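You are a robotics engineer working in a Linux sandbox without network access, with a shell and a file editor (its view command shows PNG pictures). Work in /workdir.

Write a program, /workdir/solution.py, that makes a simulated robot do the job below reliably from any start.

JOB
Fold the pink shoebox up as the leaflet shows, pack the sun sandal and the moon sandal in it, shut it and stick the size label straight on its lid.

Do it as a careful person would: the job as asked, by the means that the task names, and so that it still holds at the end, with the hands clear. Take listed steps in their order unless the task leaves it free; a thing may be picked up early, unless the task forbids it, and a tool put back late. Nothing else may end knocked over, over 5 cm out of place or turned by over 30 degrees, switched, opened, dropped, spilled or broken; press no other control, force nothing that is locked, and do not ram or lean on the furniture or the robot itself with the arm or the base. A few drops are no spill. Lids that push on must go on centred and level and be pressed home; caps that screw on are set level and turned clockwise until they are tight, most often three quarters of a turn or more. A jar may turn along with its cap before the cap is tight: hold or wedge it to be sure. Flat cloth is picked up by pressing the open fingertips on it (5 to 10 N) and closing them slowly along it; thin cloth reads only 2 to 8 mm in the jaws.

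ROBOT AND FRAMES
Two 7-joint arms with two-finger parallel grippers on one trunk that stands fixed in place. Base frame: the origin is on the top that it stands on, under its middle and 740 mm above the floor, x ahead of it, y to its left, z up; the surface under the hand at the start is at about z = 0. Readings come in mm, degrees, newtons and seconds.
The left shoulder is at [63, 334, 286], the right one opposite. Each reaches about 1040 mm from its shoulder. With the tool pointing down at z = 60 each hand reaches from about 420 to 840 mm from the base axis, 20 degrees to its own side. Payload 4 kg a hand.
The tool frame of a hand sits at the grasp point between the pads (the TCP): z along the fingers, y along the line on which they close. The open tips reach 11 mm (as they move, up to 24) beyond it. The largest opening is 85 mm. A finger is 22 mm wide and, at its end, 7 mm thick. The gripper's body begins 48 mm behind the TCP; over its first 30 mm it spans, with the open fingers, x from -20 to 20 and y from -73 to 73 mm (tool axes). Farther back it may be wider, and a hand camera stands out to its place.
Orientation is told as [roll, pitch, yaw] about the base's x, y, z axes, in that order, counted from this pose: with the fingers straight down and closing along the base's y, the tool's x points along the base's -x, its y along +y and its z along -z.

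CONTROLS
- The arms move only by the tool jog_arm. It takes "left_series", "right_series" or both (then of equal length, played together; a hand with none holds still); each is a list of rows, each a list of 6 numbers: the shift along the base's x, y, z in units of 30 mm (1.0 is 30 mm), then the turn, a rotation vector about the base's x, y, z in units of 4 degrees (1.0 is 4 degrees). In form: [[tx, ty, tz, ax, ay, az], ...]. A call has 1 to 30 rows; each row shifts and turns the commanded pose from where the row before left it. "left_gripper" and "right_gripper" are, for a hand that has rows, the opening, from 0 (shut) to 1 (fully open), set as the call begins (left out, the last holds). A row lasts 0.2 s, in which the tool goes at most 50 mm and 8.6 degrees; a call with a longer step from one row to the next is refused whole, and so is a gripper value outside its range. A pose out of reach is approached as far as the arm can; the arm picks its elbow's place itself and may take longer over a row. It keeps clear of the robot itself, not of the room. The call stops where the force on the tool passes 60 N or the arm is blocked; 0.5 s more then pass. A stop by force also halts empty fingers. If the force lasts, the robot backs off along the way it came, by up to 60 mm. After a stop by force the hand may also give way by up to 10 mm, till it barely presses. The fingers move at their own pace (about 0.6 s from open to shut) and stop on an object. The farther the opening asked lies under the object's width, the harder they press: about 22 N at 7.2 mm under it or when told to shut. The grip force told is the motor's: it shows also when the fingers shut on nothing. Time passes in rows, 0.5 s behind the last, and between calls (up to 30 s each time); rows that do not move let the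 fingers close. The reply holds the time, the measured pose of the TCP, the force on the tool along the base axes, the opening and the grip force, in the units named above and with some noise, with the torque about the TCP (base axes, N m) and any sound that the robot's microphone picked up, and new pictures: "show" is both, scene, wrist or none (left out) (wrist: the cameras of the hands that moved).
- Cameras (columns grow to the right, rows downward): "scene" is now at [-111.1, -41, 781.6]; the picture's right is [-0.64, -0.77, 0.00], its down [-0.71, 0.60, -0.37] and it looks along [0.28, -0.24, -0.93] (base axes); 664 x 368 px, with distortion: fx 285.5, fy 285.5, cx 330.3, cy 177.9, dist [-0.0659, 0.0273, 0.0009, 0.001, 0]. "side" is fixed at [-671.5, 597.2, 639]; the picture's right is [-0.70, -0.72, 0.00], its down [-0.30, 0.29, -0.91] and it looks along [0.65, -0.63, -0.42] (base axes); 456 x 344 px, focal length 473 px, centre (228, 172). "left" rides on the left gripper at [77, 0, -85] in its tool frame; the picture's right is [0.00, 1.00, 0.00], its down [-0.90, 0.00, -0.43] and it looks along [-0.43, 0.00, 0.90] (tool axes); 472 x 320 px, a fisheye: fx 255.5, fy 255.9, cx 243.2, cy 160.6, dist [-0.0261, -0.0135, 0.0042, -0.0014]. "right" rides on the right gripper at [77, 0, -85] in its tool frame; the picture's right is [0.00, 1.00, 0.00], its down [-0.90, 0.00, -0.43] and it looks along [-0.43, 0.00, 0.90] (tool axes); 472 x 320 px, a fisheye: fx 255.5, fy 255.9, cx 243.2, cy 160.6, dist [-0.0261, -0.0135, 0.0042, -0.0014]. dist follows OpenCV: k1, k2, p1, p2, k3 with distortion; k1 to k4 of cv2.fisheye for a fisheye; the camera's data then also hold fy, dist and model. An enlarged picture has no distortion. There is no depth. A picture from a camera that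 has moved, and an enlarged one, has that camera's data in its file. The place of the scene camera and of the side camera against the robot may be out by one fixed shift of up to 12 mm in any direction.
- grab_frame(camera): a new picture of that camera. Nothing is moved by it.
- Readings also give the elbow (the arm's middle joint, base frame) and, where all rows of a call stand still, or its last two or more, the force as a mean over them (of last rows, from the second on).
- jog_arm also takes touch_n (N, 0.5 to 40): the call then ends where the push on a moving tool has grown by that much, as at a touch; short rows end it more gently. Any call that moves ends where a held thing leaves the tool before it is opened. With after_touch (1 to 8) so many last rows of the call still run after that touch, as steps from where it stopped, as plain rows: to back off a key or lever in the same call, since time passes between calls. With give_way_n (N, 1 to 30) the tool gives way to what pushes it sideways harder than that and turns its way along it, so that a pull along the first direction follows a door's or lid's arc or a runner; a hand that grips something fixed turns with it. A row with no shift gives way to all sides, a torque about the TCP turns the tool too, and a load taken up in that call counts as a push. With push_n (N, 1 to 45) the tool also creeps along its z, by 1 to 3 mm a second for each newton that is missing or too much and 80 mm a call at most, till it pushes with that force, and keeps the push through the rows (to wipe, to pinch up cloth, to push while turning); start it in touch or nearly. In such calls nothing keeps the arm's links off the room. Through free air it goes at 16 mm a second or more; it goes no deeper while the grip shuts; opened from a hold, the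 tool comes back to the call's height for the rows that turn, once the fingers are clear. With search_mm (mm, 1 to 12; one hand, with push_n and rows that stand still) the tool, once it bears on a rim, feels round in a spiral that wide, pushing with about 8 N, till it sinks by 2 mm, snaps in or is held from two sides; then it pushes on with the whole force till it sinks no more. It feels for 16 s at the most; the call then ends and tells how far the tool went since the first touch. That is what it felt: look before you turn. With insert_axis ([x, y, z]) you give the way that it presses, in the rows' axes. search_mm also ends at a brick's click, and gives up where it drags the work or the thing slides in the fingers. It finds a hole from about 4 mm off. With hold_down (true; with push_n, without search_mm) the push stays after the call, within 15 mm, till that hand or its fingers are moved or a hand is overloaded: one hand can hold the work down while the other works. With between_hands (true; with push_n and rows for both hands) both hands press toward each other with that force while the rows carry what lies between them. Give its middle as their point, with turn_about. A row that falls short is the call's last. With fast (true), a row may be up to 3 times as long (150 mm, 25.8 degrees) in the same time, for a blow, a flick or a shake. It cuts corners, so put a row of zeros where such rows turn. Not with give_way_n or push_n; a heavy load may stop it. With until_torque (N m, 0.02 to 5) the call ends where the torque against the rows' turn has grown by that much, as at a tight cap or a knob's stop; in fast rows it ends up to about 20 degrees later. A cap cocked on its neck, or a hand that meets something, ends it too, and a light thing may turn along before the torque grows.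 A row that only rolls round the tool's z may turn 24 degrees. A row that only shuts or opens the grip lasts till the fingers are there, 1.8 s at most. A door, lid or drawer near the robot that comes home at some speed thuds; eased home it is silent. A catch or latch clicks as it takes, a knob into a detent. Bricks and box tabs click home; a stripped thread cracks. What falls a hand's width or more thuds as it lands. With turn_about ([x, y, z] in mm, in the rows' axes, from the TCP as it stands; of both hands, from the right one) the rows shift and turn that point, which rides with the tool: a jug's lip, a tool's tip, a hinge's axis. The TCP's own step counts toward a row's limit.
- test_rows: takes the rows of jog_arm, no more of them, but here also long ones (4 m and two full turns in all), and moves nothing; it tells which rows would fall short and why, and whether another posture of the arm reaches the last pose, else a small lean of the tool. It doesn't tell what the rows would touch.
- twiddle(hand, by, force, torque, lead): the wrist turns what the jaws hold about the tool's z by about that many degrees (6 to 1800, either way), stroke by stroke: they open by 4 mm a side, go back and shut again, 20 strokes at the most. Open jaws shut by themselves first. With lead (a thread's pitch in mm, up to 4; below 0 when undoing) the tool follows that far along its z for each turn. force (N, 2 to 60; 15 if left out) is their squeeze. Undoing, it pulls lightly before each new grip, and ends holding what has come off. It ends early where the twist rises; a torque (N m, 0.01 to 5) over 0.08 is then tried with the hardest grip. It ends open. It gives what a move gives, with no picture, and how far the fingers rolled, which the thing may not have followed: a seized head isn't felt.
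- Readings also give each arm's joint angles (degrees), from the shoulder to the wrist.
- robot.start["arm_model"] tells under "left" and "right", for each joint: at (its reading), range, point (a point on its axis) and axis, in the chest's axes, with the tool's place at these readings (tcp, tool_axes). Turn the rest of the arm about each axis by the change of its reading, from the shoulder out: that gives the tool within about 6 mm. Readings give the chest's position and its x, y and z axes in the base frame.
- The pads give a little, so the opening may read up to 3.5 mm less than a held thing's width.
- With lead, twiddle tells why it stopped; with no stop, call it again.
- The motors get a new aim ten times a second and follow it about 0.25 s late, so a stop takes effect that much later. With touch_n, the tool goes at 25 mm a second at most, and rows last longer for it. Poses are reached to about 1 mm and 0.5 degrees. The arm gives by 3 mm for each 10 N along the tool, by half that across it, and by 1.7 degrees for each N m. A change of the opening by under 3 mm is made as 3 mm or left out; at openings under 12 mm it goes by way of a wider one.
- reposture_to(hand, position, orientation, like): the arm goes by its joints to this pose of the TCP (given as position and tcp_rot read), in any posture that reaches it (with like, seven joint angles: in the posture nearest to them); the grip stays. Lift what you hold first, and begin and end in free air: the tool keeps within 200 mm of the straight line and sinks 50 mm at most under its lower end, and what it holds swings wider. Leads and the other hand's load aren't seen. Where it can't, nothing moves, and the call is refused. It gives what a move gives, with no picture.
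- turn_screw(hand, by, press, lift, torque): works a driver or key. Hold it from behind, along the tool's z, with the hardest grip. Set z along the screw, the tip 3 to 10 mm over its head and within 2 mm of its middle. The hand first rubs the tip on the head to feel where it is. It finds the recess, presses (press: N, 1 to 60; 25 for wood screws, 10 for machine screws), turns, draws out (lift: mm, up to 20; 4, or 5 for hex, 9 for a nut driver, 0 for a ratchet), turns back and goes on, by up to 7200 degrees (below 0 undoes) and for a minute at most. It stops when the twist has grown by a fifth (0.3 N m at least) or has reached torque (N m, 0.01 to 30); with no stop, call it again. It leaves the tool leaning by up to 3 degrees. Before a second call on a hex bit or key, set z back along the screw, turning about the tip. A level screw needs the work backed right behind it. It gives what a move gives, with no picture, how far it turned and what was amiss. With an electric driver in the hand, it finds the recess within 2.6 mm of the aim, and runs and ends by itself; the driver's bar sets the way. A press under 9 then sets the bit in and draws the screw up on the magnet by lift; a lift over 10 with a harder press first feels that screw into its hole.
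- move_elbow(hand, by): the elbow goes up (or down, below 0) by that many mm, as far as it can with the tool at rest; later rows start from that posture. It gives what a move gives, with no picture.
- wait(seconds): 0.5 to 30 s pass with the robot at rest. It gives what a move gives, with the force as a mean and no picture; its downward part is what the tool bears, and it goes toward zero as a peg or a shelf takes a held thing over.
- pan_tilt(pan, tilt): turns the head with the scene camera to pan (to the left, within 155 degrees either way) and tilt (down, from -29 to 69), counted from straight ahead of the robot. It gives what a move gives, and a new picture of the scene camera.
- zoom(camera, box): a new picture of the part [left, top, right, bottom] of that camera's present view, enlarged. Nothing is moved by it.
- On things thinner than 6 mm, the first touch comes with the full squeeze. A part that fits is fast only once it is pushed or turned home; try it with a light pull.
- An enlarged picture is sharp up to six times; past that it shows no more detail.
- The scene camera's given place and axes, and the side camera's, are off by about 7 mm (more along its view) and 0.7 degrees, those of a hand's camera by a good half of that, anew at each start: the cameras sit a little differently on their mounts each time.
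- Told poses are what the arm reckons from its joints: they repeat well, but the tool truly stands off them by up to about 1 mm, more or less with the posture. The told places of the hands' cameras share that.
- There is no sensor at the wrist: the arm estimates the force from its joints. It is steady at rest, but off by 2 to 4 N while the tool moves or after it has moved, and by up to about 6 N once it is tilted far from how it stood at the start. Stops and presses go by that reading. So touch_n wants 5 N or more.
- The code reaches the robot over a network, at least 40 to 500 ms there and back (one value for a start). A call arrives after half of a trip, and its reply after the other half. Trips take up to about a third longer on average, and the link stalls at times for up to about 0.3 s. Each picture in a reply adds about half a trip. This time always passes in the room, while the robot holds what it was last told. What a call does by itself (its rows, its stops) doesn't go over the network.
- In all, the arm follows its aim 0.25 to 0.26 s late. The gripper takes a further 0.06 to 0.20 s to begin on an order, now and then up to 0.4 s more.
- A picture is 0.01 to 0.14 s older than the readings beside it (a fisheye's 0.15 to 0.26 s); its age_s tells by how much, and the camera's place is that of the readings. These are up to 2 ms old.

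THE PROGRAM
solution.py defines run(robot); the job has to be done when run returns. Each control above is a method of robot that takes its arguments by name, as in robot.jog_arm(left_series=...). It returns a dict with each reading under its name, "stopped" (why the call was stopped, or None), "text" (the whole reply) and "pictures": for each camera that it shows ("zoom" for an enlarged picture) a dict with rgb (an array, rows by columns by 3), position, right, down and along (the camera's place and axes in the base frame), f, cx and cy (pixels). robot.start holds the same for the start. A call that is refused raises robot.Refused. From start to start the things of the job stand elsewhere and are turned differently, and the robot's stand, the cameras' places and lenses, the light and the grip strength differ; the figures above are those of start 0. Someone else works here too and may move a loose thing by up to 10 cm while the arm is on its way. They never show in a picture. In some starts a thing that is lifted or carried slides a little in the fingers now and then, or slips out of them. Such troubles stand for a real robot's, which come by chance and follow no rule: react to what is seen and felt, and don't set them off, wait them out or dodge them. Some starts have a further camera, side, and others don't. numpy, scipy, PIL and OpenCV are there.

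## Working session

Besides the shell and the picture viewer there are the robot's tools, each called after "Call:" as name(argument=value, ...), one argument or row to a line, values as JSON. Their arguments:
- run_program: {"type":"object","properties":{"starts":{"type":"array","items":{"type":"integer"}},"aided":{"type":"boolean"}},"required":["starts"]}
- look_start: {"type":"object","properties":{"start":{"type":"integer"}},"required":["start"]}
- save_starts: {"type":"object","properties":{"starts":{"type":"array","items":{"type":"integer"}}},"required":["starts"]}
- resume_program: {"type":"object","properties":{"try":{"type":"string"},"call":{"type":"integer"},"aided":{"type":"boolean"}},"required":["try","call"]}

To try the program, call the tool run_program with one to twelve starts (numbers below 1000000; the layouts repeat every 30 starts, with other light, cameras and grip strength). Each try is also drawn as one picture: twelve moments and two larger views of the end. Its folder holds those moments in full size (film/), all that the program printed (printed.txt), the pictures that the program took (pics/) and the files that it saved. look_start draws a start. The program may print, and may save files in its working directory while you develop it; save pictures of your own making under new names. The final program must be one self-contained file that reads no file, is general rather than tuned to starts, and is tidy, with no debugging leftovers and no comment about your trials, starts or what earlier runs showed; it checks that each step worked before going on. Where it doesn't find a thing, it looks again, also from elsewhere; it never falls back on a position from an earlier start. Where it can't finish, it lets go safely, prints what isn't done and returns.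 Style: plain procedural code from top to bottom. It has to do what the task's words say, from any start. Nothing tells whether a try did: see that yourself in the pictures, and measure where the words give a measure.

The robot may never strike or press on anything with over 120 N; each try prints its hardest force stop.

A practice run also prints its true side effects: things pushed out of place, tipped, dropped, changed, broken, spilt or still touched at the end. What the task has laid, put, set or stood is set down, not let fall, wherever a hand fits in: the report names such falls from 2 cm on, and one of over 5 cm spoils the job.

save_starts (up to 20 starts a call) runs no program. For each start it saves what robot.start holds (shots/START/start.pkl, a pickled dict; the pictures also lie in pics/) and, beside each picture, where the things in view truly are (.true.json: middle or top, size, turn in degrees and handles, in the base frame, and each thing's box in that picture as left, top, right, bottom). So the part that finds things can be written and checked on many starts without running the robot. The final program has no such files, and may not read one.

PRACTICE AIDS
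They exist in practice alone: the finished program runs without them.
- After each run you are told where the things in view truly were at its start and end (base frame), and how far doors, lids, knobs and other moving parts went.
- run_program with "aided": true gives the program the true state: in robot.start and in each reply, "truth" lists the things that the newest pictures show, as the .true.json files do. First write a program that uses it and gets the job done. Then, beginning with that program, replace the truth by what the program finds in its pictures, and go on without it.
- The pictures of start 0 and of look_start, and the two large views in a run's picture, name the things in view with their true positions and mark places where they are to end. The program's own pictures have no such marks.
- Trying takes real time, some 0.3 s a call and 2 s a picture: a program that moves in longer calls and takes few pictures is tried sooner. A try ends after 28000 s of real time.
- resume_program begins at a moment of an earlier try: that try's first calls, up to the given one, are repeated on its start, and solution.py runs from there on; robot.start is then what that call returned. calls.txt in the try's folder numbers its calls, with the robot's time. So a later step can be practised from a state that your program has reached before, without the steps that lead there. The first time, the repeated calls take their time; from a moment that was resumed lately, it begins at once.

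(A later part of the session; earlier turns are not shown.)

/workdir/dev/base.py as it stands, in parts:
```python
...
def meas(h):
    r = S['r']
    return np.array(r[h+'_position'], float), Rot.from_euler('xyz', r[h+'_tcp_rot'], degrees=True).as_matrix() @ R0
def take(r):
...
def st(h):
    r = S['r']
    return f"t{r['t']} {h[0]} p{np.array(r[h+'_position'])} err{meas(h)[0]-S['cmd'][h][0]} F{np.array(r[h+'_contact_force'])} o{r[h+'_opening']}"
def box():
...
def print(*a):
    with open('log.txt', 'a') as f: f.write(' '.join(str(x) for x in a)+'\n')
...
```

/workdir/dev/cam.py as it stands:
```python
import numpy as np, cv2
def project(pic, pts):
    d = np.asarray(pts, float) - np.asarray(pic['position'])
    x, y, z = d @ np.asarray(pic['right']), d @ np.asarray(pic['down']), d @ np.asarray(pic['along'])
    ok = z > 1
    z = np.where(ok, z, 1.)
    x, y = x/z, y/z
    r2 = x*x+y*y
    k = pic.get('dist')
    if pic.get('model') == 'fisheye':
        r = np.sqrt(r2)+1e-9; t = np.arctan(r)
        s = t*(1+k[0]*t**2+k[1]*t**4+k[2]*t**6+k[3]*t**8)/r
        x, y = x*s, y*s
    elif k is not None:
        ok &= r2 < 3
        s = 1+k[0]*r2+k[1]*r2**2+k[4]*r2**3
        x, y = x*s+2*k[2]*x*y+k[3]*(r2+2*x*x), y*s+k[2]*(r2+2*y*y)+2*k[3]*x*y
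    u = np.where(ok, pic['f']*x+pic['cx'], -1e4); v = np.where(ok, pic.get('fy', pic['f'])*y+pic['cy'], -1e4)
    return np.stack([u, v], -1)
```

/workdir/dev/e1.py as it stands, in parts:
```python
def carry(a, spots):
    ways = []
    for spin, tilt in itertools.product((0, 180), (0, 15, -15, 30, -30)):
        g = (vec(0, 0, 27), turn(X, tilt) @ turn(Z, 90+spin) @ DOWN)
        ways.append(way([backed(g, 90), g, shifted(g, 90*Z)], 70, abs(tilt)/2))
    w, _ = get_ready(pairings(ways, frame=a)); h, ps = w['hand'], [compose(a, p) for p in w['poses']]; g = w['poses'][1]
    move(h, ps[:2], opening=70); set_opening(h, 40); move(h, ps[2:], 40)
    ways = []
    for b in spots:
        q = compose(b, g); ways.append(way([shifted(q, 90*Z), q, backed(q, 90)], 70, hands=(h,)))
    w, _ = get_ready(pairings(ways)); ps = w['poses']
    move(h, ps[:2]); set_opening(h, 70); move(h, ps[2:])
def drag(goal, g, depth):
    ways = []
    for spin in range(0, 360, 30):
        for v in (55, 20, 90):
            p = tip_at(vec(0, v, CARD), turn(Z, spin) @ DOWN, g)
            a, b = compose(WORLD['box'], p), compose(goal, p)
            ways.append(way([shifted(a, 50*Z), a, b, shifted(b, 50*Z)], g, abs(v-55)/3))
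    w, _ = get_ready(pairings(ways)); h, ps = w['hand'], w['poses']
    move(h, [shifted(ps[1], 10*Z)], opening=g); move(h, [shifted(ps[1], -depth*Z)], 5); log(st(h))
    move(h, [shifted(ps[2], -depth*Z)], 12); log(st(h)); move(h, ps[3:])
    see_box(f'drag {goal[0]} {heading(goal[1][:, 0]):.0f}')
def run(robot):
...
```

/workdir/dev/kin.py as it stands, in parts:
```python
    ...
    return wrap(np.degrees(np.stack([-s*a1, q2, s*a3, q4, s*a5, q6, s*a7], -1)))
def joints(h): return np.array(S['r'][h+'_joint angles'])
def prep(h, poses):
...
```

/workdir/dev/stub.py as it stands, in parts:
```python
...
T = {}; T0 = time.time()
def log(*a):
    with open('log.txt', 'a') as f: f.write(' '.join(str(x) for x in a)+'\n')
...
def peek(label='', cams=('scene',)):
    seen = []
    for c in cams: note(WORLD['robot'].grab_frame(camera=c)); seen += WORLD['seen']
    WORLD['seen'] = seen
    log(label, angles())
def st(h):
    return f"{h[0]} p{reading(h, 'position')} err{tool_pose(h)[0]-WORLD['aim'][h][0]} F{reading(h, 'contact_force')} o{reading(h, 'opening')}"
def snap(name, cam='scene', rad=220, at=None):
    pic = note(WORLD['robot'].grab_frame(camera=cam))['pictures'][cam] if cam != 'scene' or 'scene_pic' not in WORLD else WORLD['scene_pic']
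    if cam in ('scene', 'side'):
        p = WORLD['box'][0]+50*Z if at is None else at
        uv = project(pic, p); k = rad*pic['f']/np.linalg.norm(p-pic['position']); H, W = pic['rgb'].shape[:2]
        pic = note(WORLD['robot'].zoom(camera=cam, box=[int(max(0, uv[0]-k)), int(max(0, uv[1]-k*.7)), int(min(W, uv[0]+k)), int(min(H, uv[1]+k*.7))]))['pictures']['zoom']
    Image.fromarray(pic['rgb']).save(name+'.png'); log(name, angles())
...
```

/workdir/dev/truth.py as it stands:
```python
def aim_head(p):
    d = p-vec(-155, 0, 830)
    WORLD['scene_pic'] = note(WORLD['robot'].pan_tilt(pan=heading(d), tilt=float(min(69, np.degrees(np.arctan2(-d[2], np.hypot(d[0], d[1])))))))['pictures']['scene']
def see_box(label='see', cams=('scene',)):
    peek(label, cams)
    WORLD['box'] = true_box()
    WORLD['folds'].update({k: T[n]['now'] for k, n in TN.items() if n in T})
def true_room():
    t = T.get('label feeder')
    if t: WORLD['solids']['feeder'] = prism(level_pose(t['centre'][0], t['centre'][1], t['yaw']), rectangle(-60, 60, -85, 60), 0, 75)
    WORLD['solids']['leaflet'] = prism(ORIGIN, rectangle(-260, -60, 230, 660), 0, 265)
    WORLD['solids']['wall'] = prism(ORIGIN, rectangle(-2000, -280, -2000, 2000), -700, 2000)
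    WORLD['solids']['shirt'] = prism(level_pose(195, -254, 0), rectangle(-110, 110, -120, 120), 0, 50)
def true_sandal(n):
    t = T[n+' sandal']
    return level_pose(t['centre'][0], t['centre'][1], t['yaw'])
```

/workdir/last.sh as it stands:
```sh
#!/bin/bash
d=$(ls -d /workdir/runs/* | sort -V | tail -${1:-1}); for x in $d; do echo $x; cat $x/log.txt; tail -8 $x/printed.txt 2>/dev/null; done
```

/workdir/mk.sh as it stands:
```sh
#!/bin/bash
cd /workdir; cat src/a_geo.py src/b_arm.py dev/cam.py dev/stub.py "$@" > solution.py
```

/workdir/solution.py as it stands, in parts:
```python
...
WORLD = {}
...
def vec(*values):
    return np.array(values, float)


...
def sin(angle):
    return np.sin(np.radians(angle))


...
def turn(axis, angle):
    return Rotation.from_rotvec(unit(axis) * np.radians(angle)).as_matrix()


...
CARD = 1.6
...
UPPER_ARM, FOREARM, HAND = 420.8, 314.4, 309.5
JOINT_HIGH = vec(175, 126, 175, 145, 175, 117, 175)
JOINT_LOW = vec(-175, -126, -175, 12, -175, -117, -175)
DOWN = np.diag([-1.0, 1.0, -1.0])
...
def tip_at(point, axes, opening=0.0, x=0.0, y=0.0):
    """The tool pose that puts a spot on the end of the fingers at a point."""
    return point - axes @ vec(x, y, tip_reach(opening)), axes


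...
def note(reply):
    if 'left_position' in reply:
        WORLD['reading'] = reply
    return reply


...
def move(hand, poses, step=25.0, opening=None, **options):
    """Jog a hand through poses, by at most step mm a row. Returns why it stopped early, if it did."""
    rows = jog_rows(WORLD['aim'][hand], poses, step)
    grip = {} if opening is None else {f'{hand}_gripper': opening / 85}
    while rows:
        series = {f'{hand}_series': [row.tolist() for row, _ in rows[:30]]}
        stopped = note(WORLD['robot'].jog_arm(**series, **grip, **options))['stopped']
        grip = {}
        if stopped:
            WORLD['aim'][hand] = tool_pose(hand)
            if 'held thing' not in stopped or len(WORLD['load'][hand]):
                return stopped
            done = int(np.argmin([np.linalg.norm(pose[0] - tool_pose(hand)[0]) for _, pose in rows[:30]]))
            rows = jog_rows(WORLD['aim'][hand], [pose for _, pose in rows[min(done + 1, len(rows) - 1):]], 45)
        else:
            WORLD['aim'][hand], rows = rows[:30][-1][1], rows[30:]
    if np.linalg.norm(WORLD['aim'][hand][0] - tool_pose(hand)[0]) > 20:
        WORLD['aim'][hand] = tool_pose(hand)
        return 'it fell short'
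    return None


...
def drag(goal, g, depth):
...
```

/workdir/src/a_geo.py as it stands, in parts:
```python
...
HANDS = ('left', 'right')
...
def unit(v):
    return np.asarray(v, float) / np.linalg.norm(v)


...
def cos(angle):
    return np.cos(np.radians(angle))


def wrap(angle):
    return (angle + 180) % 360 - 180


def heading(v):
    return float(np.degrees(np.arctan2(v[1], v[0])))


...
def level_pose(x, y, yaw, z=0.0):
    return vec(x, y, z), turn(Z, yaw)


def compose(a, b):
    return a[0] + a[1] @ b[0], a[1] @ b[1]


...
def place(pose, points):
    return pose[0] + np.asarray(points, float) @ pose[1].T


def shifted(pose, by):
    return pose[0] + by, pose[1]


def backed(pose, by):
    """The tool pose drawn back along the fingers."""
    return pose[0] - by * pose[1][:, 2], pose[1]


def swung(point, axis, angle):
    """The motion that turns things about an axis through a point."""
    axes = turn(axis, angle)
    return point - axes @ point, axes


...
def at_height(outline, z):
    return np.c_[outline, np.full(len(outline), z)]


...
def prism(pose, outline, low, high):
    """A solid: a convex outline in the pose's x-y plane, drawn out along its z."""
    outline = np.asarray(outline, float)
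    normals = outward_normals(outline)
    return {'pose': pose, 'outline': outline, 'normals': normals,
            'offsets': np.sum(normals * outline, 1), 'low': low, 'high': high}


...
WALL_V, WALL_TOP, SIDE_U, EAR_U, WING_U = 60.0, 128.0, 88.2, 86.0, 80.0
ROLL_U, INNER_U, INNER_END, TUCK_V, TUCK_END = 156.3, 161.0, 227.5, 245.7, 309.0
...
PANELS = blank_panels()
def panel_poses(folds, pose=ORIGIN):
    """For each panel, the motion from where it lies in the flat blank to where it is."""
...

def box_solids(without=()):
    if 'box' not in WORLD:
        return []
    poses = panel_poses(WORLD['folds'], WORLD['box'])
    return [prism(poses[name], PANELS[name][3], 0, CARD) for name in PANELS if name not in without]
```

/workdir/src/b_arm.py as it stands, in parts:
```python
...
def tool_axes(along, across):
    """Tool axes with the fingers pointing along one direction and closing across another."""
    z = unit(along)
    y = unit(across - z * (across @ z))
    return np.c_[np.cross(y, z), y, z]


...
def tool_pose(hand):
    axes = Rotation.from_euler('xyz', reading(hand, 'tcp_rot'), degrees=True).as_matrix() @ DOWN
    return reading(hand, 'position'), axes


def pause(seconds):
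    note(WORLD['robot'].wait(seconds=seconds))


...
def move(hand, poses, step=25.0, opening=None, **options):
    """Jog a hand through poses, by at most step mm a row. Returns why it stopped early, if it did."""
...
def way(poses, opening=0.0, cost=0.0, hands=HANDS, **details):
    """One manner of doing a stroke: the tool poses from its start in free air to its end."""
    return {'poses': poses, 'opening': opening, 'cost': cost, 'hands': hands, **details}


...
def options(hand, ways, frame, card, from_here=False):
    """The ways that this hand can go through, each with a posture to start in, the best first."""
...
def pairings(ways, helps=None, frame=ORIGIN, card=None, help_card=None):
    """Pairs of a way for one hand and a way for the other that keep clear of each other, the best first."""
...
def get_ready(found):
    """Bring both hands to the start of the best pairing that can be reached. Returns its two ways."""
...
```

Call:
run_program(
  starts=[3],
  aided=true,
)

```text
start 3: the program crashed; ended at 52 s after 21 calls; force stops 0; side effects: none; picture: runs/022_start3/film.png
truly, at the start (base frame, mm): pink shoebox middle [306.0, 490.0, 1.0], turned 173.0 degrees; sun sandal middle [332.0, 55.0, 14.0], turned -19.0 degrees; pink shoebox inside top [305.0, 486.0, 2.0], turned 173.0 degrees; moon sandal middle [38.0, 145.0, 14.0], turned -13.0 degrees; size label middle [299.0, 723.0, 75.0], turned 101.0 degrees; label feeder middle [263.0, 716.0, 38.0], turned 101.0 degrees; pink shoebox right front ear middle [206.0, 596.0, 1.0], turned to -0.0 degrees (shut 90.0, open 0.0); pink shoebox right wall top middle [148.0, 510.0, 1.0], turned to 0.0 degrees (shut 90.0, open 0.0); pink shoebox right outer wall middle [185.0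, 506.0, 1.0], turned to -0.0 degrees (shut 90.0, open 0.0); pink shoebox right inner wall middle [113.0, 515.0, 1.0], turned to 0.0 degrees (shut 90.0, open 0.0); pink shoebox front wall middle [318.0, 583.0, 1.0], turned to 0.0 degrees (shut 90.0, open 0.0); pink shoebox tuck flap middle [271.0, 216.0, 1.0], turned to -0.0 degrees (shut 90.0, open 0.0); pink shoebox left lid wing middle [387.0, 290.0, 1.0], turned to 0.0 degrees (shut 90.0, open 0.0); pink shoebox right back ear middle [182.0, 413.0, 1.0], turned to 0.0 degrees (shut 90.0, open 0.0); pink shoebox lid middle [282.0, 304.0, 1.0], turned to 0.0 degrees (shut 90.0, open 0.0); pink shoebox left front ear middle [430.0, 567.0, 1.0], turned to -0.0 degrees (shut 90.0, open 0.0)
truly, at the end (base frame, mm): pink shoebox middle [306.0, 490.0, 1.0], turned 173.0 degrees; sun sandal middle [380.0, -400.0, 14.0], turned 90.0 degrees; pink shoebox inside top [305.0, 486.0, 2.0], turned 173.0 degrees; moon sandal middle [380.0, -481.0, 14.0], turned -90.0 degrees; size label middle [299.0, 723.0, 75.0], turned 101.0 degrees; folded t-shirt middle [276.0, -701.0, 52.0], turned 90.0 degrees; folded t-shirt middle [270.0, -695.0, 31.0], turned 91.0 degrees; folded t-shirt middle [267.0, -699.0, 10.0], turned 89.0 degrees; orange t-shirt middle [195.0, -254.0, 26.0], its own corners (two of the hem, then the upper outer ends) [[177.0, -246.0, 1.0], [211.0, -305.0, 1.0], [233.0, -341.0, 5.0], [128.0, -181.0, 1.0]], the middle of its top edge [195.0, -369.0, 1.0], 24% lying open; label feeder middle [263.0, 716.0, 38.0], turned 101.0 degrees; pink shoebox right front ear middle [206.0, 596.0, 1.0], turned to -0.0 degrees (shut 90.0, open 0.0); sample box lid middle [47.0, 1025.0, 16.0], turned 180.0 degrees
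truly, parts that move: pink shoebox right front ear turns from 90 (shut) to 0 (open) degrees: -0 at the start, -0 to -0 on the way, -0 at the end; pink shoebox right wall top turns from 90 (shut) to 0 (open) degrees: 0 at the start, 0 to 0 on the way, 0 at the end; pink shoebox right outer wall turns from 90 (shut) to 0 (open) degrees: -0 at the start, -0 to -0 on the way, -0 at the end; pink shoebox right inner wall turns from 90 (shut) to 0 (open) degrees: 0 at the start, 0 to 0 on the way, 0 at the end; pink shoebox front wall turns from 90 (shut) to 0 (open) degrees: 0 at the start, 0 to 0 on the way, 0 at the end; pink shoebox tuck flap turns from 90 (shut) to 0 (open) degrees: -0 at the start, -0 to -0 on the way, -0 at the end; pink shoebox left lid wing turns from 90 (shut) to 0 (open) degrees: 0 at the start, 0 to 0 on the way, 0 at the end; pink shoebox right back ear turns from 90 (shut) to 0 (open) degrees: 0 at the start, 0 to 0 on the way, 0 at the end
Traceback (most recent call last):
  File "solution.py", line 669, in run
    drag(level_pose(b[0][0], b[0][1]-120, yaw), 85, 8)
    ~~~~^^^^^^^^^^^^^^^^^^^^^^^^^^^^^^^^^^^^^^^^^^^^^^
  File "solution.py", line 660, in drag
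    w, _ = get_ready(pairings(ways)); h, ps = w['hand'], w['poses']
           ~~~~~~~~~^^^^^^^^^^^^^^^^
  File "solution.py", line 617, in get_ready
    w, h = _get_ready(found)
           ~~~~~~~~~~^^^^^^^
  File "solution.py", line 552, in get_ready
    raise RuntimeError('the hands find no way to the work')
RuntimeError: the hands find no way to the work
```

```bash
cd /workdir; ./last.sh
```

```text
/workdir/runs/022_start3
see #2 t1 box[306.0, 490.0, 1.0] y173.0 t0 
  ready 20 [('right', 3, 59, None, [55, 34, 0, 97, 0, 49, 16]), ('left', 10, 0, None, [-80, 20, 0, 70, 0, 90, -105])] dq 1.0 real 7
  ready 6 [('right', 8, 59, None, [11, 22, 30, 124, -18, 38, -148]), ('left', 2, 0, None, [-81, 20, -1, 70, 0, 90, -105])] dq 3.0 real 18
  ready 6 [('right', 7, 37, None, [93, 34, 0, 97, 0, 49, -16]), ('left', 2, 0, None, [-81, 20, -1, 70, 0, 90, -105])] dq 2.0 real 27
  ready 6 [('right', 10, 59, None, [-25, 22, 0, 120, 0, 38, 25]), ('left', 2, 0, None, [-81, 20, -1, 70, 0, 90, -105])] dq 1.0 real 37
    w, _ = get_ready(pairings(ways)); h, ps = w['hand'], w['poses']
           ~~~~~~~~~^^^^^^^^^^^^^^^^
  File "solution.py", line 617, in get_ready
    w, h = _get_ready(found)
           ~~~~~~~~~~^^^^^^^
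  File "solution.py", line 552, in get_ready
    raise RuntimeError('the hands find no way to the work')
RuntimeError: the hands find no way to the work
```

```bash
cd /workdir; cat > dev/fake.py <<'EOF'
# kinematic stand-in for the robot: python3 dev/fake.py START | checkpoint.pkl
import sys, pickle, json, glob, os, time
import numpy as np
from scipy.spatial.transform import Rotation
def load(path='/workdir/solution.py'):
    G = {'__name__': 'sol'}; exec(compile(open(path).read(), 'solution.py', 'exec'), G); G['FAKE'] = True
    return G
class Fake:
    class Refused(Exception): pass
    def __init__(s, G, src):
        s.G = G; s.t = 0; s.n = 0
        if str(src).isdigit():
            d = pickle.load(open(f'/workdir/shots/{src}/start.pkl', 'rb')); th = {}
            for f in glob.glob(f'/workdir/shots/{src}/pics/*.true.json'):
                for t in json.load(open(f))['things']: th[t['name']] = t
            s.truth = list(th.values())
        else:
            c = pickle.load(open(src, 'rb')); d = c['W']['reading']; s.truth = list(c['T'].values())
        s.q = {h: np.array(d[h+'_joint angles'], float) for h in ('left', 'right')}
        s.g = {h: d[h+'_opening'] for h in s.q}
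        s.start = s.reply()
    def reply(s):
        r = {'t': s.t, 'stopped': None, 'truth': s.truth, 'pictures': {'scene': None}, 'text': ''}; s.n += 1
        for h, q in s.q.items():
            p, R = s.G['forward'](h, q)[2:4]
            r.update({h+'_position': p, h+'_tcp_rot': Rotation.from_matrix(R @ s.G['DOWN']).as_euler('xyz', degrees=True), h+'_joint angles': q.copy(), h+'_opening': s.g[h], h+'_contact_force': [0, 0, 15]})
        return r
    def jog_arm(s, **kw):
        for h in s.q:
            p, R = s.G['forward'](h, s.q[h])[2:4]
            if h+'_gripper' in kw: s.g[h] = kw[h+'_gripper']*85
            for row in kw.get(h+'_series', []):
                p = p+np.array(row[:3])*30; R = Rotation.from_rotvec(np.radians(row[3:])*4).as_matrix() @ R
                q, e = s.G['follow'](h, s.q[h][None], p[None], R[None]); s.q[h] = q[0]; s.t += 0.2
                if e[0] > 8 or (q[0] > s.G['JOINT_HIGH']).any() or (q[0] < s.G['JOINT_LOW']).any(): s.G['log']('!!! jog beyond limits', h, q[0].round(), e)
        s.t += 0.8
        return s.reply()
    def reposture_to(s, hand, position, orientation, like):
        s.t += 1.5+np.abs(s.q[hand]-like).max()/40; s.q[hand] = np.array(like); return s.reply()
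    def wait(s, seconds): s.t += seconds; return s.reply()
    def pan_tilt(s, **k): return s.reply()
    def grab_frame(s, **k): return s.reply()
if __name__ == '__main__':
    G = load(); G['log'] = print
    G['snap'] = G['peek'] = G['mark'] = lambda *a, **k: None
    sb = G['see_box']
    G['see_box'] = lambda *a, **k: print('see', *a) if 'box' in G['WORLD'] else sb()
    r = Fake(G, sys.argv[1]); G['run'](r); print('sim time', r.t, 'calls', r.n)
EOF
cat >> dev/stub.py <<'EOF'
def mark(name):
    pickle.dump({'W': {k: v for k, v in WORLD.items() if k != 'robot'}, 'T': T}, open(name+'.pkl', 'wb'))
    log('=== MARK', name, 'call', WORLD['calls'], 't', WORLD['reading']['t'])
def restore(robot, run, name):
    import glob
    c = pickle.load(open(glob.glob(f'/workdir/runs/{run}_*/{name}.pkl')[0], 'rb')); WORLD.update(c['W']); T.update(c['T']); WORLD['robot'] = robot
EOF
python3 - <<'EOF'
s=open('/workdir/dev/e1.py').read()
s=s.replace("""        for v in (55, 20, 90):
            p = tip_at(vec(0, v, CARD), turn(Z, spin) @ DOWN, g)""","""        for v, lean in itertools.product((55,), (0, 15, -15)):
            p = tip_at(vec(0, v, CARD+11*abs(sin(lean))), turn(Z, spin) @ turn(Y, lean) @ DOWN, g)""").replace("abs(v-55)/3","abs(lean)/2").replace("    see_box(f'drag","    WORLD['box'] = goal; see_box(f'drag")
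s+="    mark('a')\n"
open('/workdir/dev/e1.py','w').write(s)
EOF
./mk.sh dev/truth.py dev/e1.py; time python3 dev/fake.py 3; for s in 9 19 20; do python3 dev/fake.py $s 2>&1 | tail -1; done
```

```text
  ready 20 [('right', 3, 59, None, [55, 34, 0, 97, 0, 49, 16]), ('left', 10, 0, None, [-80, 20, 0, 70, 0, 90, -105])] dq 0.0 real 0
  ready 6 [('right', 8, 59, None, [11, 22, 30, 124, -18, 38, -148]), ('left', 3, 0, None, [-80, 20, 0, 70, 0, 90, -105])] dq 0.0 real 0
  ready 6 [('right', 7, 37, None, [93, 34, 0, 97, 0, 49, -16]), ('left', 3, 0, None, [-80, 20, 0, 70, 0, 90, -105])] dq 0.0 real 0
  ready 6 [('right', 11, 59, None, [-25, 22, 0, 120, 0, 38, 25]), ('left', 3, 0, None, [-80, 20, 0, 70, 0, 90, -105])] dq 0.0 real 0
  ready 6 [('left', 12, 46, None, [-31, 30, 0, 126, -9, 38, -14]), ('right', 0, 0, None, [-25, 22, 0, 120, 0, 38, 25])] dq 0.0 real 0
l p[300.6 437.8   7.2] err[-0. -0.  0.] F[ 0.  0. 15.] o85.0
l p[300.6 317.8   7.2] err[-0. -0.  0.] F[ 0.  0. 15.] o85.0
see drag [306. 370.   0.] 173
  ready 6 [('left', 8, 46, None, [-10, 27, 0, 134, -19, 32, -25]), ('right', 0, 0, None, [-25, 22, 0, 120, 0, 38, 25])] dq 0.0 real 1
l p[300.6 317.8   3.2] err[-0. -0.  0.] F[ 0.  0. 15.] o85.0
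l p[269.2 137.5   3.2] err[-0. -0.  0.] F[ 0.  0. 15.] o85.0
see drag [300. 180.   0.] 143
sim time 62.66567938770868 calls 31
RuntimeError: the hands find no way to the work
sim time 59.109935905526406 calls 31
RuntimeError: the hands find no way to the work
real	0m1.077s
user	0m1.360s
sys	0m0.102s
```

Call:
run_program(
  starts=[3,19],
  aided=true,
)

```text
start 3: the program ran to its end; ended at 74 s after 33 calls; force stops 1, the hardest at 60 N; side effects: none; picture: runs/023_start3/film.png
truly, at the start (base frame, mm): pink shoebox middle [306.0, 490.0, 1.0], turned 173.0 degrees; sun sandal middle [332.0, 55.0, 14.0], turned -19.0 degrees; pink shoebox inside top [305.0, 486.0, 2.0], turned 173.0 degrees; moon sandal middle [38.0, 145.0, 14.0], turned -13.0 degrees; size label middle [299.0, 723.0, 75.0], turned 101.0 degrees; label feeder middle [263.0, 716.0, 38.0], turned 101.0 degrees; pink shoebox right front ear middle [206.0, 596.0, 1.0], turned to -0.0 degrees (shut 90.0, open 0.0); pink shoebox right wall top middle [148.0, 510.0, 1.0], turned to 0.0 degrees (shut 90.0, open 0.0); pink shoebox right outer wall middle [185.0, 506.0, 1.0], turned to -0.0 degrees (shut 90.0, open 0.0); pink shoebox right inner wall middle [113.0, 515.0, 1.0], turned to 0.0 degrees (shut 90.0, open 0.0); pink shoebox front wall middle [318.0, 583.0, 1.0], turned to 0.0 degrees (shut 90.0, open 0.0); pink shoebox tuck flap middle [271.0, 216.0, 1.0], turned to -0.0 degrees (shut 90.0, open 0.0); pink shoebox left lid wing middle [387.0, 290.0, 1.0], turned to 0.0 degrees (shut 90.0, open 0.0); pink shoebox right back ear middle [182.0, 413.0, 1.0], turned to 0.0 degrees (shut 90.0, open 0.0); pink shoebox lid middle [282.0, 304.0, 1.0], turned to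 0.0 degrees (shut 90.0, open 0.0); pink shoebox left front ear middle [430.0, 567.0, 1.0], turned to -0.0 degrees (shut 90.0, open 0.0)
truly, at the end (base frame, mm): pink shoebox middle [299.0, 333.0, 1.0], turned 163.0 degrees; sun sandal middle [380.0, -400.0, 14.0], turned 90.0 degrees; pink shoebox inside top [298.0, 329.0, 2.0], turned 163.0 degrees; moon sandal middle [380.0, -481.0, 14.0], turned -90.0 degrees; size label middle [299.0, 723.0, 75.0], turned 101.0 degrees; pink shoebox lid middle [244.0, 154.0, 1.0], turned to 0.0 degrees (shut 90.0, open 0.0); pink shoebox left lid wing middle [344.0, 121.0, 1.0], turned to 0.9 degrees (shut 90.0, open 0.0); pink shoebox tuck flap middle [217.0, 69.0, 1.0], turned to 0.0 degrees (shut 90.0, open 0.0); pink shoebox back wall middle [271.0, 243.0, 1.0], turned to -0.0 degrees (shut 90.0, open 0.0); pink shoebox left back ear middle [379.0, 211.0, 2.0], turned to 1.2 degrees (shut 90.0, open 0.0); pink shoebox right lid wing middle [142.0, 185.0, 2.0], turned to 1.2 degrees (shut 90.0, open 0.0); pink shoebox right back ear middle [164.0, 278.0, 2.0], turned to 1.3 degrees (shut 90.0, open 0.0); pink shoebox left outer wall middle [416.0, 296.0, 1.0], turned to 0.1 degrees (shut 90.0, open 0.0); pink shoebox left wall top middle [451.0, 285.0, 1.0], turned to -0.1 degrees (shut 90.0, open 0.0); folded t-shirt middle [276.0, -701.0, 52.0], turned 90.0 degrees; folded t-shirt middle [270.0, -695.0, 31.0], turned 91.0 degrees
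truly, parts that move: pink shoebox right front ear turns from 90 (shut) to 0 (open) degrees: -0 at the start, -0 to -0 on the way, -0 at the end; pink shoebox right wall top turns from 90 (shut) to 0 (open) degrees: 0 at the start, 0 to 0 on the way, -0 at the end; pink shoebox right outer wall turns from 90 (shut) to 0 (open) degrees: -0 at the start, -0 to 0.1 on the way, 0.1 at the end; pink shoebox right inner wall turns from 90 (shut) to 0 (open) degrees: 0 at the start, 0 to 0 on the way, 0 at the end; pink shoebox front wall turns from 90 (shut) to 0 (open) degrees: 0 at the start, 0 to 0.2 on the way, 0.1 at the end; pink shoebox tuck flap turns from 90 (shut) to 0 (open) degrees: -0 at the start, -0 to -0 on the way, 0 at the end; pink shoebox left lid wing turns from 90 (shut) to 0 (open) degrees: 0 at the start, 0 to 0.9 on the way, 0.9 at the end; pink shoebox right back ear turns from 90 (shut) to 0 (open) degrees: 0 at the start, 0 to 1.3 on the way, 1.3 at the end

start 19: the program ran to its end; ended at 71 s after 33 calls; force stops 1, the hardest at 60 N; side effects: none; picture: runs/023_start19/film.png
truly, at the start (base frame, mm): pink shoebox middle [404.0, 389.0, 1.0], turned 93.0 degrees; sun sandal middle [189.0, 113.0, 14.0], turned -178.0 degrees; pink shoebox inside top [400.0, 388.0, 2.0], turned 93.0 degrees; moon sandal middle [121.0, 232.0, 14.0], turned 103.0 degrees; size label middle [164.0, 675.0, 75.0], turned 61.0 degrees; pink shoebox left inner wall middle [416.0, 194.0, 1.0], turned to 0.0 degrees (shut 90.0, open 0.0); pink shoebox left wall top middle [413.0, 230.0, 1.0], turned to 0.0 degrees (shut 90.0, open 0.0); pink shoebox left outer wall middle [411.0, 266.0, 1.0], turned to -0.0 degrees (shut 90.0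, open 0.0); pink shoebox left front ear middle [503.0, 282.0, 1.0], turned to -0.0 degrees (shut 90.0, open 0.0); pink shoebox right outer wall middle [397.0, 511.0, 1.0], turned to -0.0 degrees (shut 90.0, open 0.0); pink shoebox right wall top middle [395.0, 547.0, 1.0], turned to 0.0 degrees (shut 90.0, open 0.0); pink shoebox left back ear middle [318.0, 271.0, 1.0], turned to 0.0 degrees (shut 90.0, open 0.0); pink shoebox right back ear middle [305.0, 496.0, 1.0], turned to 0.0 degrees (shut 90.0, open 0.0); pink shoebox right inner wall middle [392.0, 583.0, 1.0], turned to 0.0 degrees (shut 90.0, open 0.0); pink shoebox right front ear middle [490.0, 507.0, 1.0], turned to -0.0 degrees (shut 90.0, open 0.0); pink shoebox back wall middle [310.0, 383.0, 1.0], turned to -0.0 degrees (shut 90.0, open 0.0)
truly, at the end (base frame, mm): pink shoebox middle [333.0, 220.0, 1.0], turned 104.0 degrees; sun sandal middle [379.0, -397.0, 14.0], turned 90.0 degrees; pink shoebox inside top [329.0, 219.0, 2.0], turned 104.0 degrees; moon sandal middle [380.0, -481.0, 26.0], turned 179.0 degrees; size label middle [164.0, 675.0, 75.0], turned 61.0 degrees; pink shoebox back wall middle [242.0, 197.0, 1.0], turned to -0.0 degrees (shut 90.0, open 0.0); pink shoebox left back ear middle [272.0, 88.0, 2.0], turned to 1.2 degrees (shut 90.0, open 0.0); pink shoebox lid middle [152.0, 174.0, 1.0], turned to 0.0 degrees (shut 90.0, open 0.0); pink shoebox left lid wing middle [177.0, 71.0, 1.0], turned to 1.0 degrees (shut 90.0, open 0.0); pink shoebox left outer wall middle [364.0, 102.0, 1.0], turned to 0.0 degrees (shut 90.0, open 0.0); pink shoebox left wall top middle [373.0, 67.0, 1.0], turned to 0.1 degrees (shut 90.0, open 0.0); pink shoebox right back ear middle [215.0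, 307.0, 1.0], turned to 0.7 degrees (shut 90.0, open 0.0); pink shoebox left inner wall middle [382.0, 32.0, 1.0], turned to 0.0 degrees (shut 90.0, open 0.0); pink shoebox right lid wing middle [124.0, 276.0, 1.0], turned to 0.6 degrees (shut 90.0, open 0.0); pink shoebox tuck flap middle [65.0, 151.0, 1.0], turned to 0.0 degrees (shut 90.0, open 0.0); pink shoebox front wall middle [424.0, 244.0, 1.0], turned to 0.1 degrees (shut 90.0, open 0.0)
truly, parts that move: pink shoebox left inner wall turns from 90 (shut) to 0 (open) degrees: 0 at the start, -0.1 to 0 on the way, 0 at the end; pink shoebox left wall top turns from 90 (shut) to 0 (open) degrees: 0 at the start, -0.2 to 0.1 on the way, 0.1 at the end; pink shoebox left outer wall turns from 90 (shut) to 0 (open) degrees: -0 at the start, -0 to 0.2 on the way, 0 at the end; pink shoebox left front ear turns from 90 (shut) to 0 (open) degrees: -0 at the start, -0 to 0.5 on the way, 0.5 at the end; pink shoebox right outer wall turns from 90 (shut) to 0 (open) degrees: -0 at the start, -0 to 0.2 on the way, 0.2 at the end; pink shoebox right wall top turns from 90 (shut) to 0 (open) degrees: 0 at the start, 0 to 0 on the way, 0 at the end; pink shoebox left back ear turns from 90 (shut) to 0 (open) degrees: 0 at the start, 0 to 1.2 on the way, 1.2 at the end; pink shoebox right back ear turns from 90 (shut) to 0 (open) degrees: 0 at the start, 0 to 0.7 on the way, 0.7 at the end
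```

```bash
cd /workdir; ./last.sh 2 | grep -v ready
```

```text
/workdir/runs/023_start3
see #2 t1 box[306.0, 490.0, 1.0] y173.0 t0 
l p[300.5 437.7  14.8] err[-0.1 -0.1  7.6] F[-1.7 -0.7 20.6] o85.6
l p[301.8 319.9  10.7] err[1.2 2.1 3.5] F[ 0.4  5.  11.1] o88.0
drag [306. 370.   0.] 173 #27 t64 box[301.0, 392.0, 1.0] y170.0 t0 
l p[294.  338.8  14.6] err[-0.4  0.  11.4] F[-3.4  1.1 33.4] o85.6
   STOP stopped in row 9 (left hand): the force on the tool passed its limit at 60 N (the readings are from 
l p[285.9 257.5  13.8] err[0. 0. 0.] F[-0.3  1.2  5.2] o86.4
drag [300. 180.   0.] 143 #33 t73 box[299.0, 333.0, 1.0] y163.0 t0 
=== MARK a call 33 t 73.4
/workdir/runs/023_start19
see #2 t1 box[404.0, 389.0, 1.0] y93.0 t0 
l p[349.1 386.1  12.3] err[0.  0.4 7.5] F[-2.6  0.4 21.1] o85.6
   STOP stopped in row 3 (left hand): the force on the tool passed its limit at 60 N (the readings are from 
l p[350.5 373.5  12.5] err[0. 0. 0.] F[-1.8  1.3  1.9] o86.0
drag [404. 269.   0.] 93 #27 t54 box[406.0, 380.0, 1.0] y93.0 t0 
l p[352.7 374.8  14.4] err[ 0.   0.5 11.2] F[-1.5 -0.4 30.9] o85.6
l p[258.1 148.6   8.5] err[1.4 0.2 5.3] F[ 2.9  6.6 14.8] o88.1
drag [300. 180.   0.] 123 #33 t70 box[333.0, 220.0, 1.0] y104.0 t0 
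=== MARK a call 33 t 70.4
```

```bash
cd /workdir
cat > src/d_fold.py <<'EOF'
# ---------------------------------------------------------------- folding

def on_box(poses):
    return [compose(WORLD['box'], pose) for pose in poses]


def sprung(angle):
    """The angle that a crease springs back to after it has been held at this one."""
    return angle * (0.4 + 0.00145 * abs(angle))


def standing_on(point, axes):
    """The pose in which the shut fingertips just touch a level surface at a point."""
    return tip_at(point + Z * (np.abs(axes[2, :2]) @ (11, 6.5)), axes)


def hold_ways(spots, push=None):
    """Ways to press the card down at one of the spots; the fingers are stiffest against a push along their x."""
    ways = []
    for (rank, spot), spin, tilt in itertools.product(enumerate(spots), range(0, 360, 30), (0, 20, -20, 40, -40)):
        axes = turn(Z, spin) @ turn(Y, tilt) @ DOWN
        pose = standing_on(vec(*spot, CARD), axes)
        askew = 0 if push is None else abs(axes[:, 1] @ push)
        ways.append(way([backed(pose, 90), pose], cost=3 * rank + abs(tilt) / 8 + 12 * askew, tag=(spot, spin, tilt)))
    return ways


def hold_down(holder, depth=5.5):
    pose = on_box(holder['poses'])[1]
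    move(holder['hand'], [backed(pose, 8)], opening=0)
    move(holder['hand'], [pose, shifted(pose, -depth * Z)], 4)


def let_up(holder):
    pose = tool_pose(holder['hand'])
    move(holder['hand'], [shifted(pose, 2 * Z), backed(pose, 90)])


def pusher(push, spin, tilt=0.0, lean=0.0):
    """Axes for shut fingers that push along a level direction with their narrow side, tips ahead by tilt."""
    across = np.cross(Z, push)
    return turn(push, lean) @ tool_axes(sin(tilt) * push - cos(tilt) * Z, spin * across)


def edge_at(point, axes, push, opening=0.0):
    """The pose that puts the lowest spot of the fingertips' leading edge at a point."""
    return tip_at(point + Z * 6.5 * abs(axes[2, 1]), axes, opening, x=11 * np.sign(axes[:, 0] @ push))


def arc_point(hinge, out, radius, angle):
    return hinge + radius * (cos(angle) * out + sin(angle) * Z)


def pry_points(hinge, out, length, angle):
    """The track on which a finger bears on a flat flap's edge and takes it up to an angle."""
    points = [hinge + (length + 12) * out + 60 * Z, hinge + (length + 12) * out - Z]
    for a in np.r_[0:angle:10, angle]:
        points.append(arc_point(hinge, out, length - np.interp(a, (0, 30, 90), (6, 8, 16)), a) - Z)
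    return points


def pry_up(name, hinges, out, length, angle, spots, seconds):
    """Lift a flap off the table by its edge and fold it to an angle while the other hand holds the blank."""
    ways = []
    for hinge, spin, lean in itertools.product(hinges, (1, -1), (0, 12, -12, 25, -25)):
        axes = pusher(-out, spin, lean=lean)
        points = pry_points(hinge, out, length, angle)
        back = [arc_point(hinge, out, length - 10, a) for a in np.linspace(angle, sprung(angle) - 5, 4)[1:]]
        points += back + [back[-1] + 20 * out + 20 * Z, back[-1] + 20 * out + 60 * Z]
        ways.append(way([edge_at(p, axes, -out) for p in points], cost=abs(lean), tag=(spin, lean)))
    work, holder = get_ready(pairings(ways, hold_ways(spots, out), WORLD['box']))
    hand, poses = work['hand'], on_box(work['poses'])
    hold_down(holder)
    move(hand, [shifted(poses[1], 8 * Z)], opening=0)
    move(hand, poses[1:3], 5)
    log(st(hand), st(holder['hand']))
    move(hand, poses[3:-5], 6)
    pause(seconds)
    peek('held')
    move(hand, poses[-5:])
    let_up(holder)
    WORLD['folds'][name] = sprung(angle)


def raise_back(angle):
    hinge = vec(0, WALL_V, 0)
    ways = []
    for spin, tilt, lean in itertools.product((1, -1), (45, 35), (0, 15, -15)):
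        points = [vec(0, v, z) for v, z in ((325, 70), (325, 20), (290, 20), (250, 42), (215, 42), (170, 24), (115, 24))]
        points += [arc_point(hinge, Y, 55, a) for a in np.r_[30:angle:12, angle]]
        points += [arc_point(hinge, Y, 55, a) for a in np.linspace(angle, 50, 6)[1:]] + [vec(0, 220, 50)]
        ways.append(way([edge_at(p, pusher(-Y, spin, tilt, lean), -Y) for p in points], cost=abs(lean) + 45 - tilt, tag=(spin, tilt, lean)))
    holds = [w for w in hold_ways([(35, -112), (-35, -112)], Y) if w['poses'][1][1][1, 2] > 0.4]
    work, holder = get_ready(pairings(ways, holds, WORLD['box'], []))
    hand, poses = work['hand'], on_box(work['poses'])
    hold_down(holder)
    for k in range(1, 7):
        move(hand, poses[k:k+1], 15, opening=0); peek(st(hand))
    move(hand, poses[7:-6], 15); peek('start')
    pause(4); peek('held'); snap('b1', 'side')
    for k in range(6):
        move(hand, [poses[k-6]], 8); peek('back')
    let_up(holder)
    WORLD['folds']['back'] = sprung(angle)


EOF
python3 - <<'EOF'
s=open('/workdir/dev/e1.py').read()
s=s[:s.index('def run')].replace("p = tip_at(vec(0, v, CARD+11*abs(sin(lean))), turn(Z, spin) @ turn(Y, lean) @ DOWN, g)","p = standing_on(vec(0, v, CARD), turn(Z, spin) @ turn(Y, lean) @ DOWN)")
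open('/workdir/dev/truth.py','a').write(s)
EOF
cat > dev/e1.py <<'EOF'
def run(robot):
    restore(robot, '023_start3', 'a')
    drag(level_pose(320, 215, 163), 0, 6)
    pry_up('tuck', [vec(0, TUCK_V, 0)], Y, TUCK_END-TUCK_V, 65, [(0, 150)], 2); see_box()
    mark('b')
    raise_back(138); see_box(); snap('b2', 'side')
    mark('c')
EOF
sed -i "s#{run}_\*/#{run}*/#" dev/stub.py
./mk.sh dev/truth.py src/d_fold.py dev/e1.py; python3 dev/fake.py runs/023_start3/a.pkl
```

```text
  ready 7 [('left', 9, 58, None, [22, 25, 0, 132, 11, 37, 16]), ('right', 0, 0, None, [-25, 22, 0, 120, 0, 38, 25])] dq 0.0 real 0
l p[286.7 275.9  21.8] err[-0.  0. -0.] F[ 0.  0. 15.] o0.0
l p[308.2 157.8  21.8] err[-0.  0. -0.] F[ 0.  0. 15.] o0.0
see drag [320. 215.   0.] 163
  ready 52 [('right', 34, 11, (1, 0), [8, 35, -65, 135, 52, 42, 141]), ('left', 8, 58, ((0, 150), 90, -20), [49, 22, 30, 133, -53, 40, -48])] dq 0.0 real 1
r p[228.2 -85.3  23.2] err[ 0. -0.  0.] F[ 0.  0. 15.] o0.0 l p[278.6  79.5  22.6] err[ 0. -0.  0.] F[ 0.  0. 15.] o0.0
seeTraceback (most recent call last):
  File "/workdir/dev/fake.py", line 48, in <module>
    r = Fake(G, sys.argv[1]); G['run'](r); print('sim time', r.t, 'calls', r.n)
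                              ~~~~~~~~^^^
  File "solution.py", line 781, in run
    raise_back(138); see_box(); snap('b2', 'side')
    ~~~~~~~~~~^^^^^
  File "solution.py", line 763, in raise_back
    work, holder = get_ready(pairings(ways, holds, WORLD['box'], []))
                   ~~~~~~~~~^^^^^^^^^^^^^^^^^^^^^^^^^^^^^^^^^^^^^^^^^
  File "solution.py", line 617, in get_ready
    w, h = _get_ready(found)
           ~~~~~~~~~~^^^^^^^
  File "solution.py", line 552, in get_ready
    raise RuntimeError('the hands find no way to the work')
RuntimeError: the hands find no way to the work
```

```bash
cd /workdir; cat >> dev/truth.py <<'EOF'
CENTROID = vec(0, 56, 0)
def dragged(pose, spot, shift, c=150, n=6):
    poses = [pose]
    for _ in range(n):
        arm = pose[1] @ (spot-CENTROID); d = shift/n
        pose = shifted(compose(swung(place(pose, spot), Z, np.degrees(np.cross(arm, d)[2]/(c*c+arm@arm))), pose), d)
        poses.append(pose)
    return poses
def drag1(spot, shift, depth=6):
    spot = vec(*spot, 0); shift = vec(*shift, 0); ways = []
    track = dragged(WORLD['box'], spot, shift)
    for spin, lean in itertools.product(range(0, 360, 30), (0, 15, -15, 30, -30)):
        p = standing_on(spot+CARD*Z, turn(Z, spin) @ turn(Y, lean) @ DOWN)
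        ps = [compose(b, p) for b in track]
        ways.append(way([shifted(ps[0], 50*Z)]+ps+[shifted(ps[-1], 50*Z)], 0, abs(lean)/2+15*abs(ps[3][1][:, 1]@unit(shift)), tag=(spin, lean)))
    w, _ = get_ready(pairings(ways)); h, ps = w['hand'], w['poses']
    move(h, [shifted(ps[1], 10*Z)], opening=0); move(h, [shifted(ps[1], -depth*Z)], 5)
    move(h, [shifted(p, -depth*Z) for p in ps[2:-1]], 12); log(st(h)); move(h, ps[-1:])
    b0 = WORLD['box']; WORLD['box'] = track[-1]; see_box(f'drag {track[-1][0]} {heading(track[-1][1][:, 0]):.0f}')
    log('  follow', place(WORLD['box'], spot)-place(b0, spot), shift, 'turn', wrap(heading(WORLD['box'][1][:, 0])-heading(b0[1][:, 0])), wrap(heading(track[-1][1][:, 0])-heading(b0[1][:, 0])))
EOF
cat > dev/e1.py <<'EOF'
def run(robot):
    restore(robot, '023_start3', 'a')
    drag1((0, 200), (-20, -190))
    drag1((0, 260), (130, -10), 9)
    drag1((0, -80), (-70, 0), 4)
    drag1((0, 260), (60, 35))
    mark('a')
    pry_up('tuck', [vec(0, TUCK_V, 0)], Y, TUCK_END-TUCK_V, 65, [(0, 150)], 2); see_box()
    mark('b')
    raise_back(138); see_box(); snap('b2', 'side')
    mark('c')
EOF
./mk.sh dev/truth.py src/d_fold.py dev/e1.py; python3 dev/fake.py runs/023_start3/a.pkl 2>&1 | grep -v '^[lr] p'
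```

```text
  ready 6 [('left', 14, 57, (270, 0), [0, 35, -65, 139, 56, 39, -2]), ('right', 0, 0, None, [-25, 22, 0, 120, 0, 38, 25])] dq 0.0 real 0
see drag [260.1 148.    0. ] 168
  follow [ -20. -190.    0.] [ -20. -190.    0.] turn 5.609218378233862 5.609218378233862
  ready 6 [('left', 50, 10, (240, 15), [61, 35, 0, 109, -26, 34, 92]), ('right', 0, 0, None, [-25, 22, 0, 120, 0, 38, 25])] dq 0.0 real 0
see drag [283.8 138.1   0. ] -168
  follow [130. -10.   0.] [130. -10.   0.] turn 23.584729569323372 23.584729569323372
  ready 60 [('left', 16, 58, (330, -15), [26, 27, 0, 128, -3, 40, -5]), ('right', 0, 0, None, [-25, 22, 0, 120, 0, 38, 25])] dq 0.0 real 1
see drag [230.6 143.6   0. ] -156
  follow [-70.  -0.   0.] [-70.   0.   0.] turn 12.6944750496138 12.6944750496138
  ready 6 [('left', 17, 21, (0, 0), [57, 41, 0, 92, 0, 47, -81]), ('right', 0, 0, None, [-25, 22, 0, 120, 0, 38, 25])] dq 0.0 real 1
see drag [241.4 149.4   0. ] -143
  follow [60. 35.  0.] [60. 35.  0.] turn 12.637283220358455 12.637283220358455
  ready 52 [('right', 5, 55, (1, 0), [29, 34, 0, 106, 0, 40, -82]), ('left', 13, 58, ((0, 150), 90, -20), [93, 31, 65, 137, -80, 34, -92])] dq 0.0 real 2
see
Traceback (most recent call last):
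  File "/workdir/dev/fake.py", line 48, in <module>
    r = Fake(G, sys.argv[1]); G['run'](r); print('sim time', r.t, 'calls', r.n)
                              ~~~~~~~~^^^
  File "solution.py", line 805, in run
    raise_back(138); see_box(); snap('b2', 'side')
    ~~~~~~~~~~^^^^^
  File "solution.py", line 783, in raise_back
    work, holder = get_ready(pairings(ways, holds, WORLD['box'], []))
                   ~~~~~~~~~^^^^^^^^^^^^^^^^^^^^^^^^^^^^^^^^^^^^^^^^^
  File "solution.py", line 617, in get_ready
    w, h = _get_ready(found)
           ~~~~~~~~~~^^^^^^^
  File "solution.py", line 552, in get_ready
    raise RuntimeError('the hands find no way to the work')
RuntimeError: the hands find no way to the work
```

```bash
cd /workdir; python3 - <<'EOF'
s=open('/workdir/src/d_fold.py').read()
s=s.replace("""    holds = [w for w in hold_ways([(35, -112), (-35, -112)], Y) if w['poses'][1][1][1, 2] > 0.4]
    work, holder = get_ready(pairings(ways, holds, WORLD['box'], []))
""","""    holds = hold_ways([(0, -95), (125, -100), (-125, -100), (190, -30), (-190, -30)], Y)
    swept = [s for a in (90, 115, angle) for s in box_solids({'back': a, 'lid': (a - 90) / 3})]
    for h in HANDS: log(h, len(options(h, ways, WORLD['box'], [])), len(options(h, holds, WORLD['box'], swept)))
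    work, holder = get_ready(pairings(ways, holds, WORLD['box'], [], swept))
""").replace("(45, 35), (0, 15, -15)","(45, 35), (0, 15, -15, 30, -30)")
open('/workdir/src/d_fold.py','w').write(s)
s=open('/workdir/src/a_geo.py').read()
s=s[:s.index('def box_solids')]+'''def box_solids(changes=None, without=()):
    """The panels that stand off the table, as they are or with some folds changed."""
    if 'box' not in WORLD:
        return []
    poses = panel_poses({**WORLD['folds'], **(changes or {})}, WORLD['box'])
    return [prism(poses[name], PANELS[name][3], 0, CARD) for name in PANELS
            if name not in without and place(poses[name], at_height(PANELS[name][3], 0))[:, 2].max() > 6]


'''
open('/workdir/src/a_geo.py','w').write(s)
EOF
./mk.sh dev/truth.py src/d_fold.py dev/e1.py; python3 dev/fake.py runs/023_start3/a.pkl 2>&1 | grep -v '^[lr] p' | tail -n +13
```

```text
  ready 52 [('right', 5, 55, (1, 0), [29, 34, 0, 106, 0, 40, -82]), ('left', 13, 58, ((0, 150), 90, -20), [93, 31, 65, 137, -80, 34, -92])] dq 0.0 real 1
see
left 0 279
right 158 57
  ready 6 [('right', 6, 41, (-1, 45, 0), [3, 52, 0, 90, 142, -72, -32]), ('left', 31, 39, ((-125, -100), 240, 40), [-53, 33, 0, 132, 145, -51, -13])] dq 0.0 real 2
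see
sim time 113.12334727904333 calls 52
```

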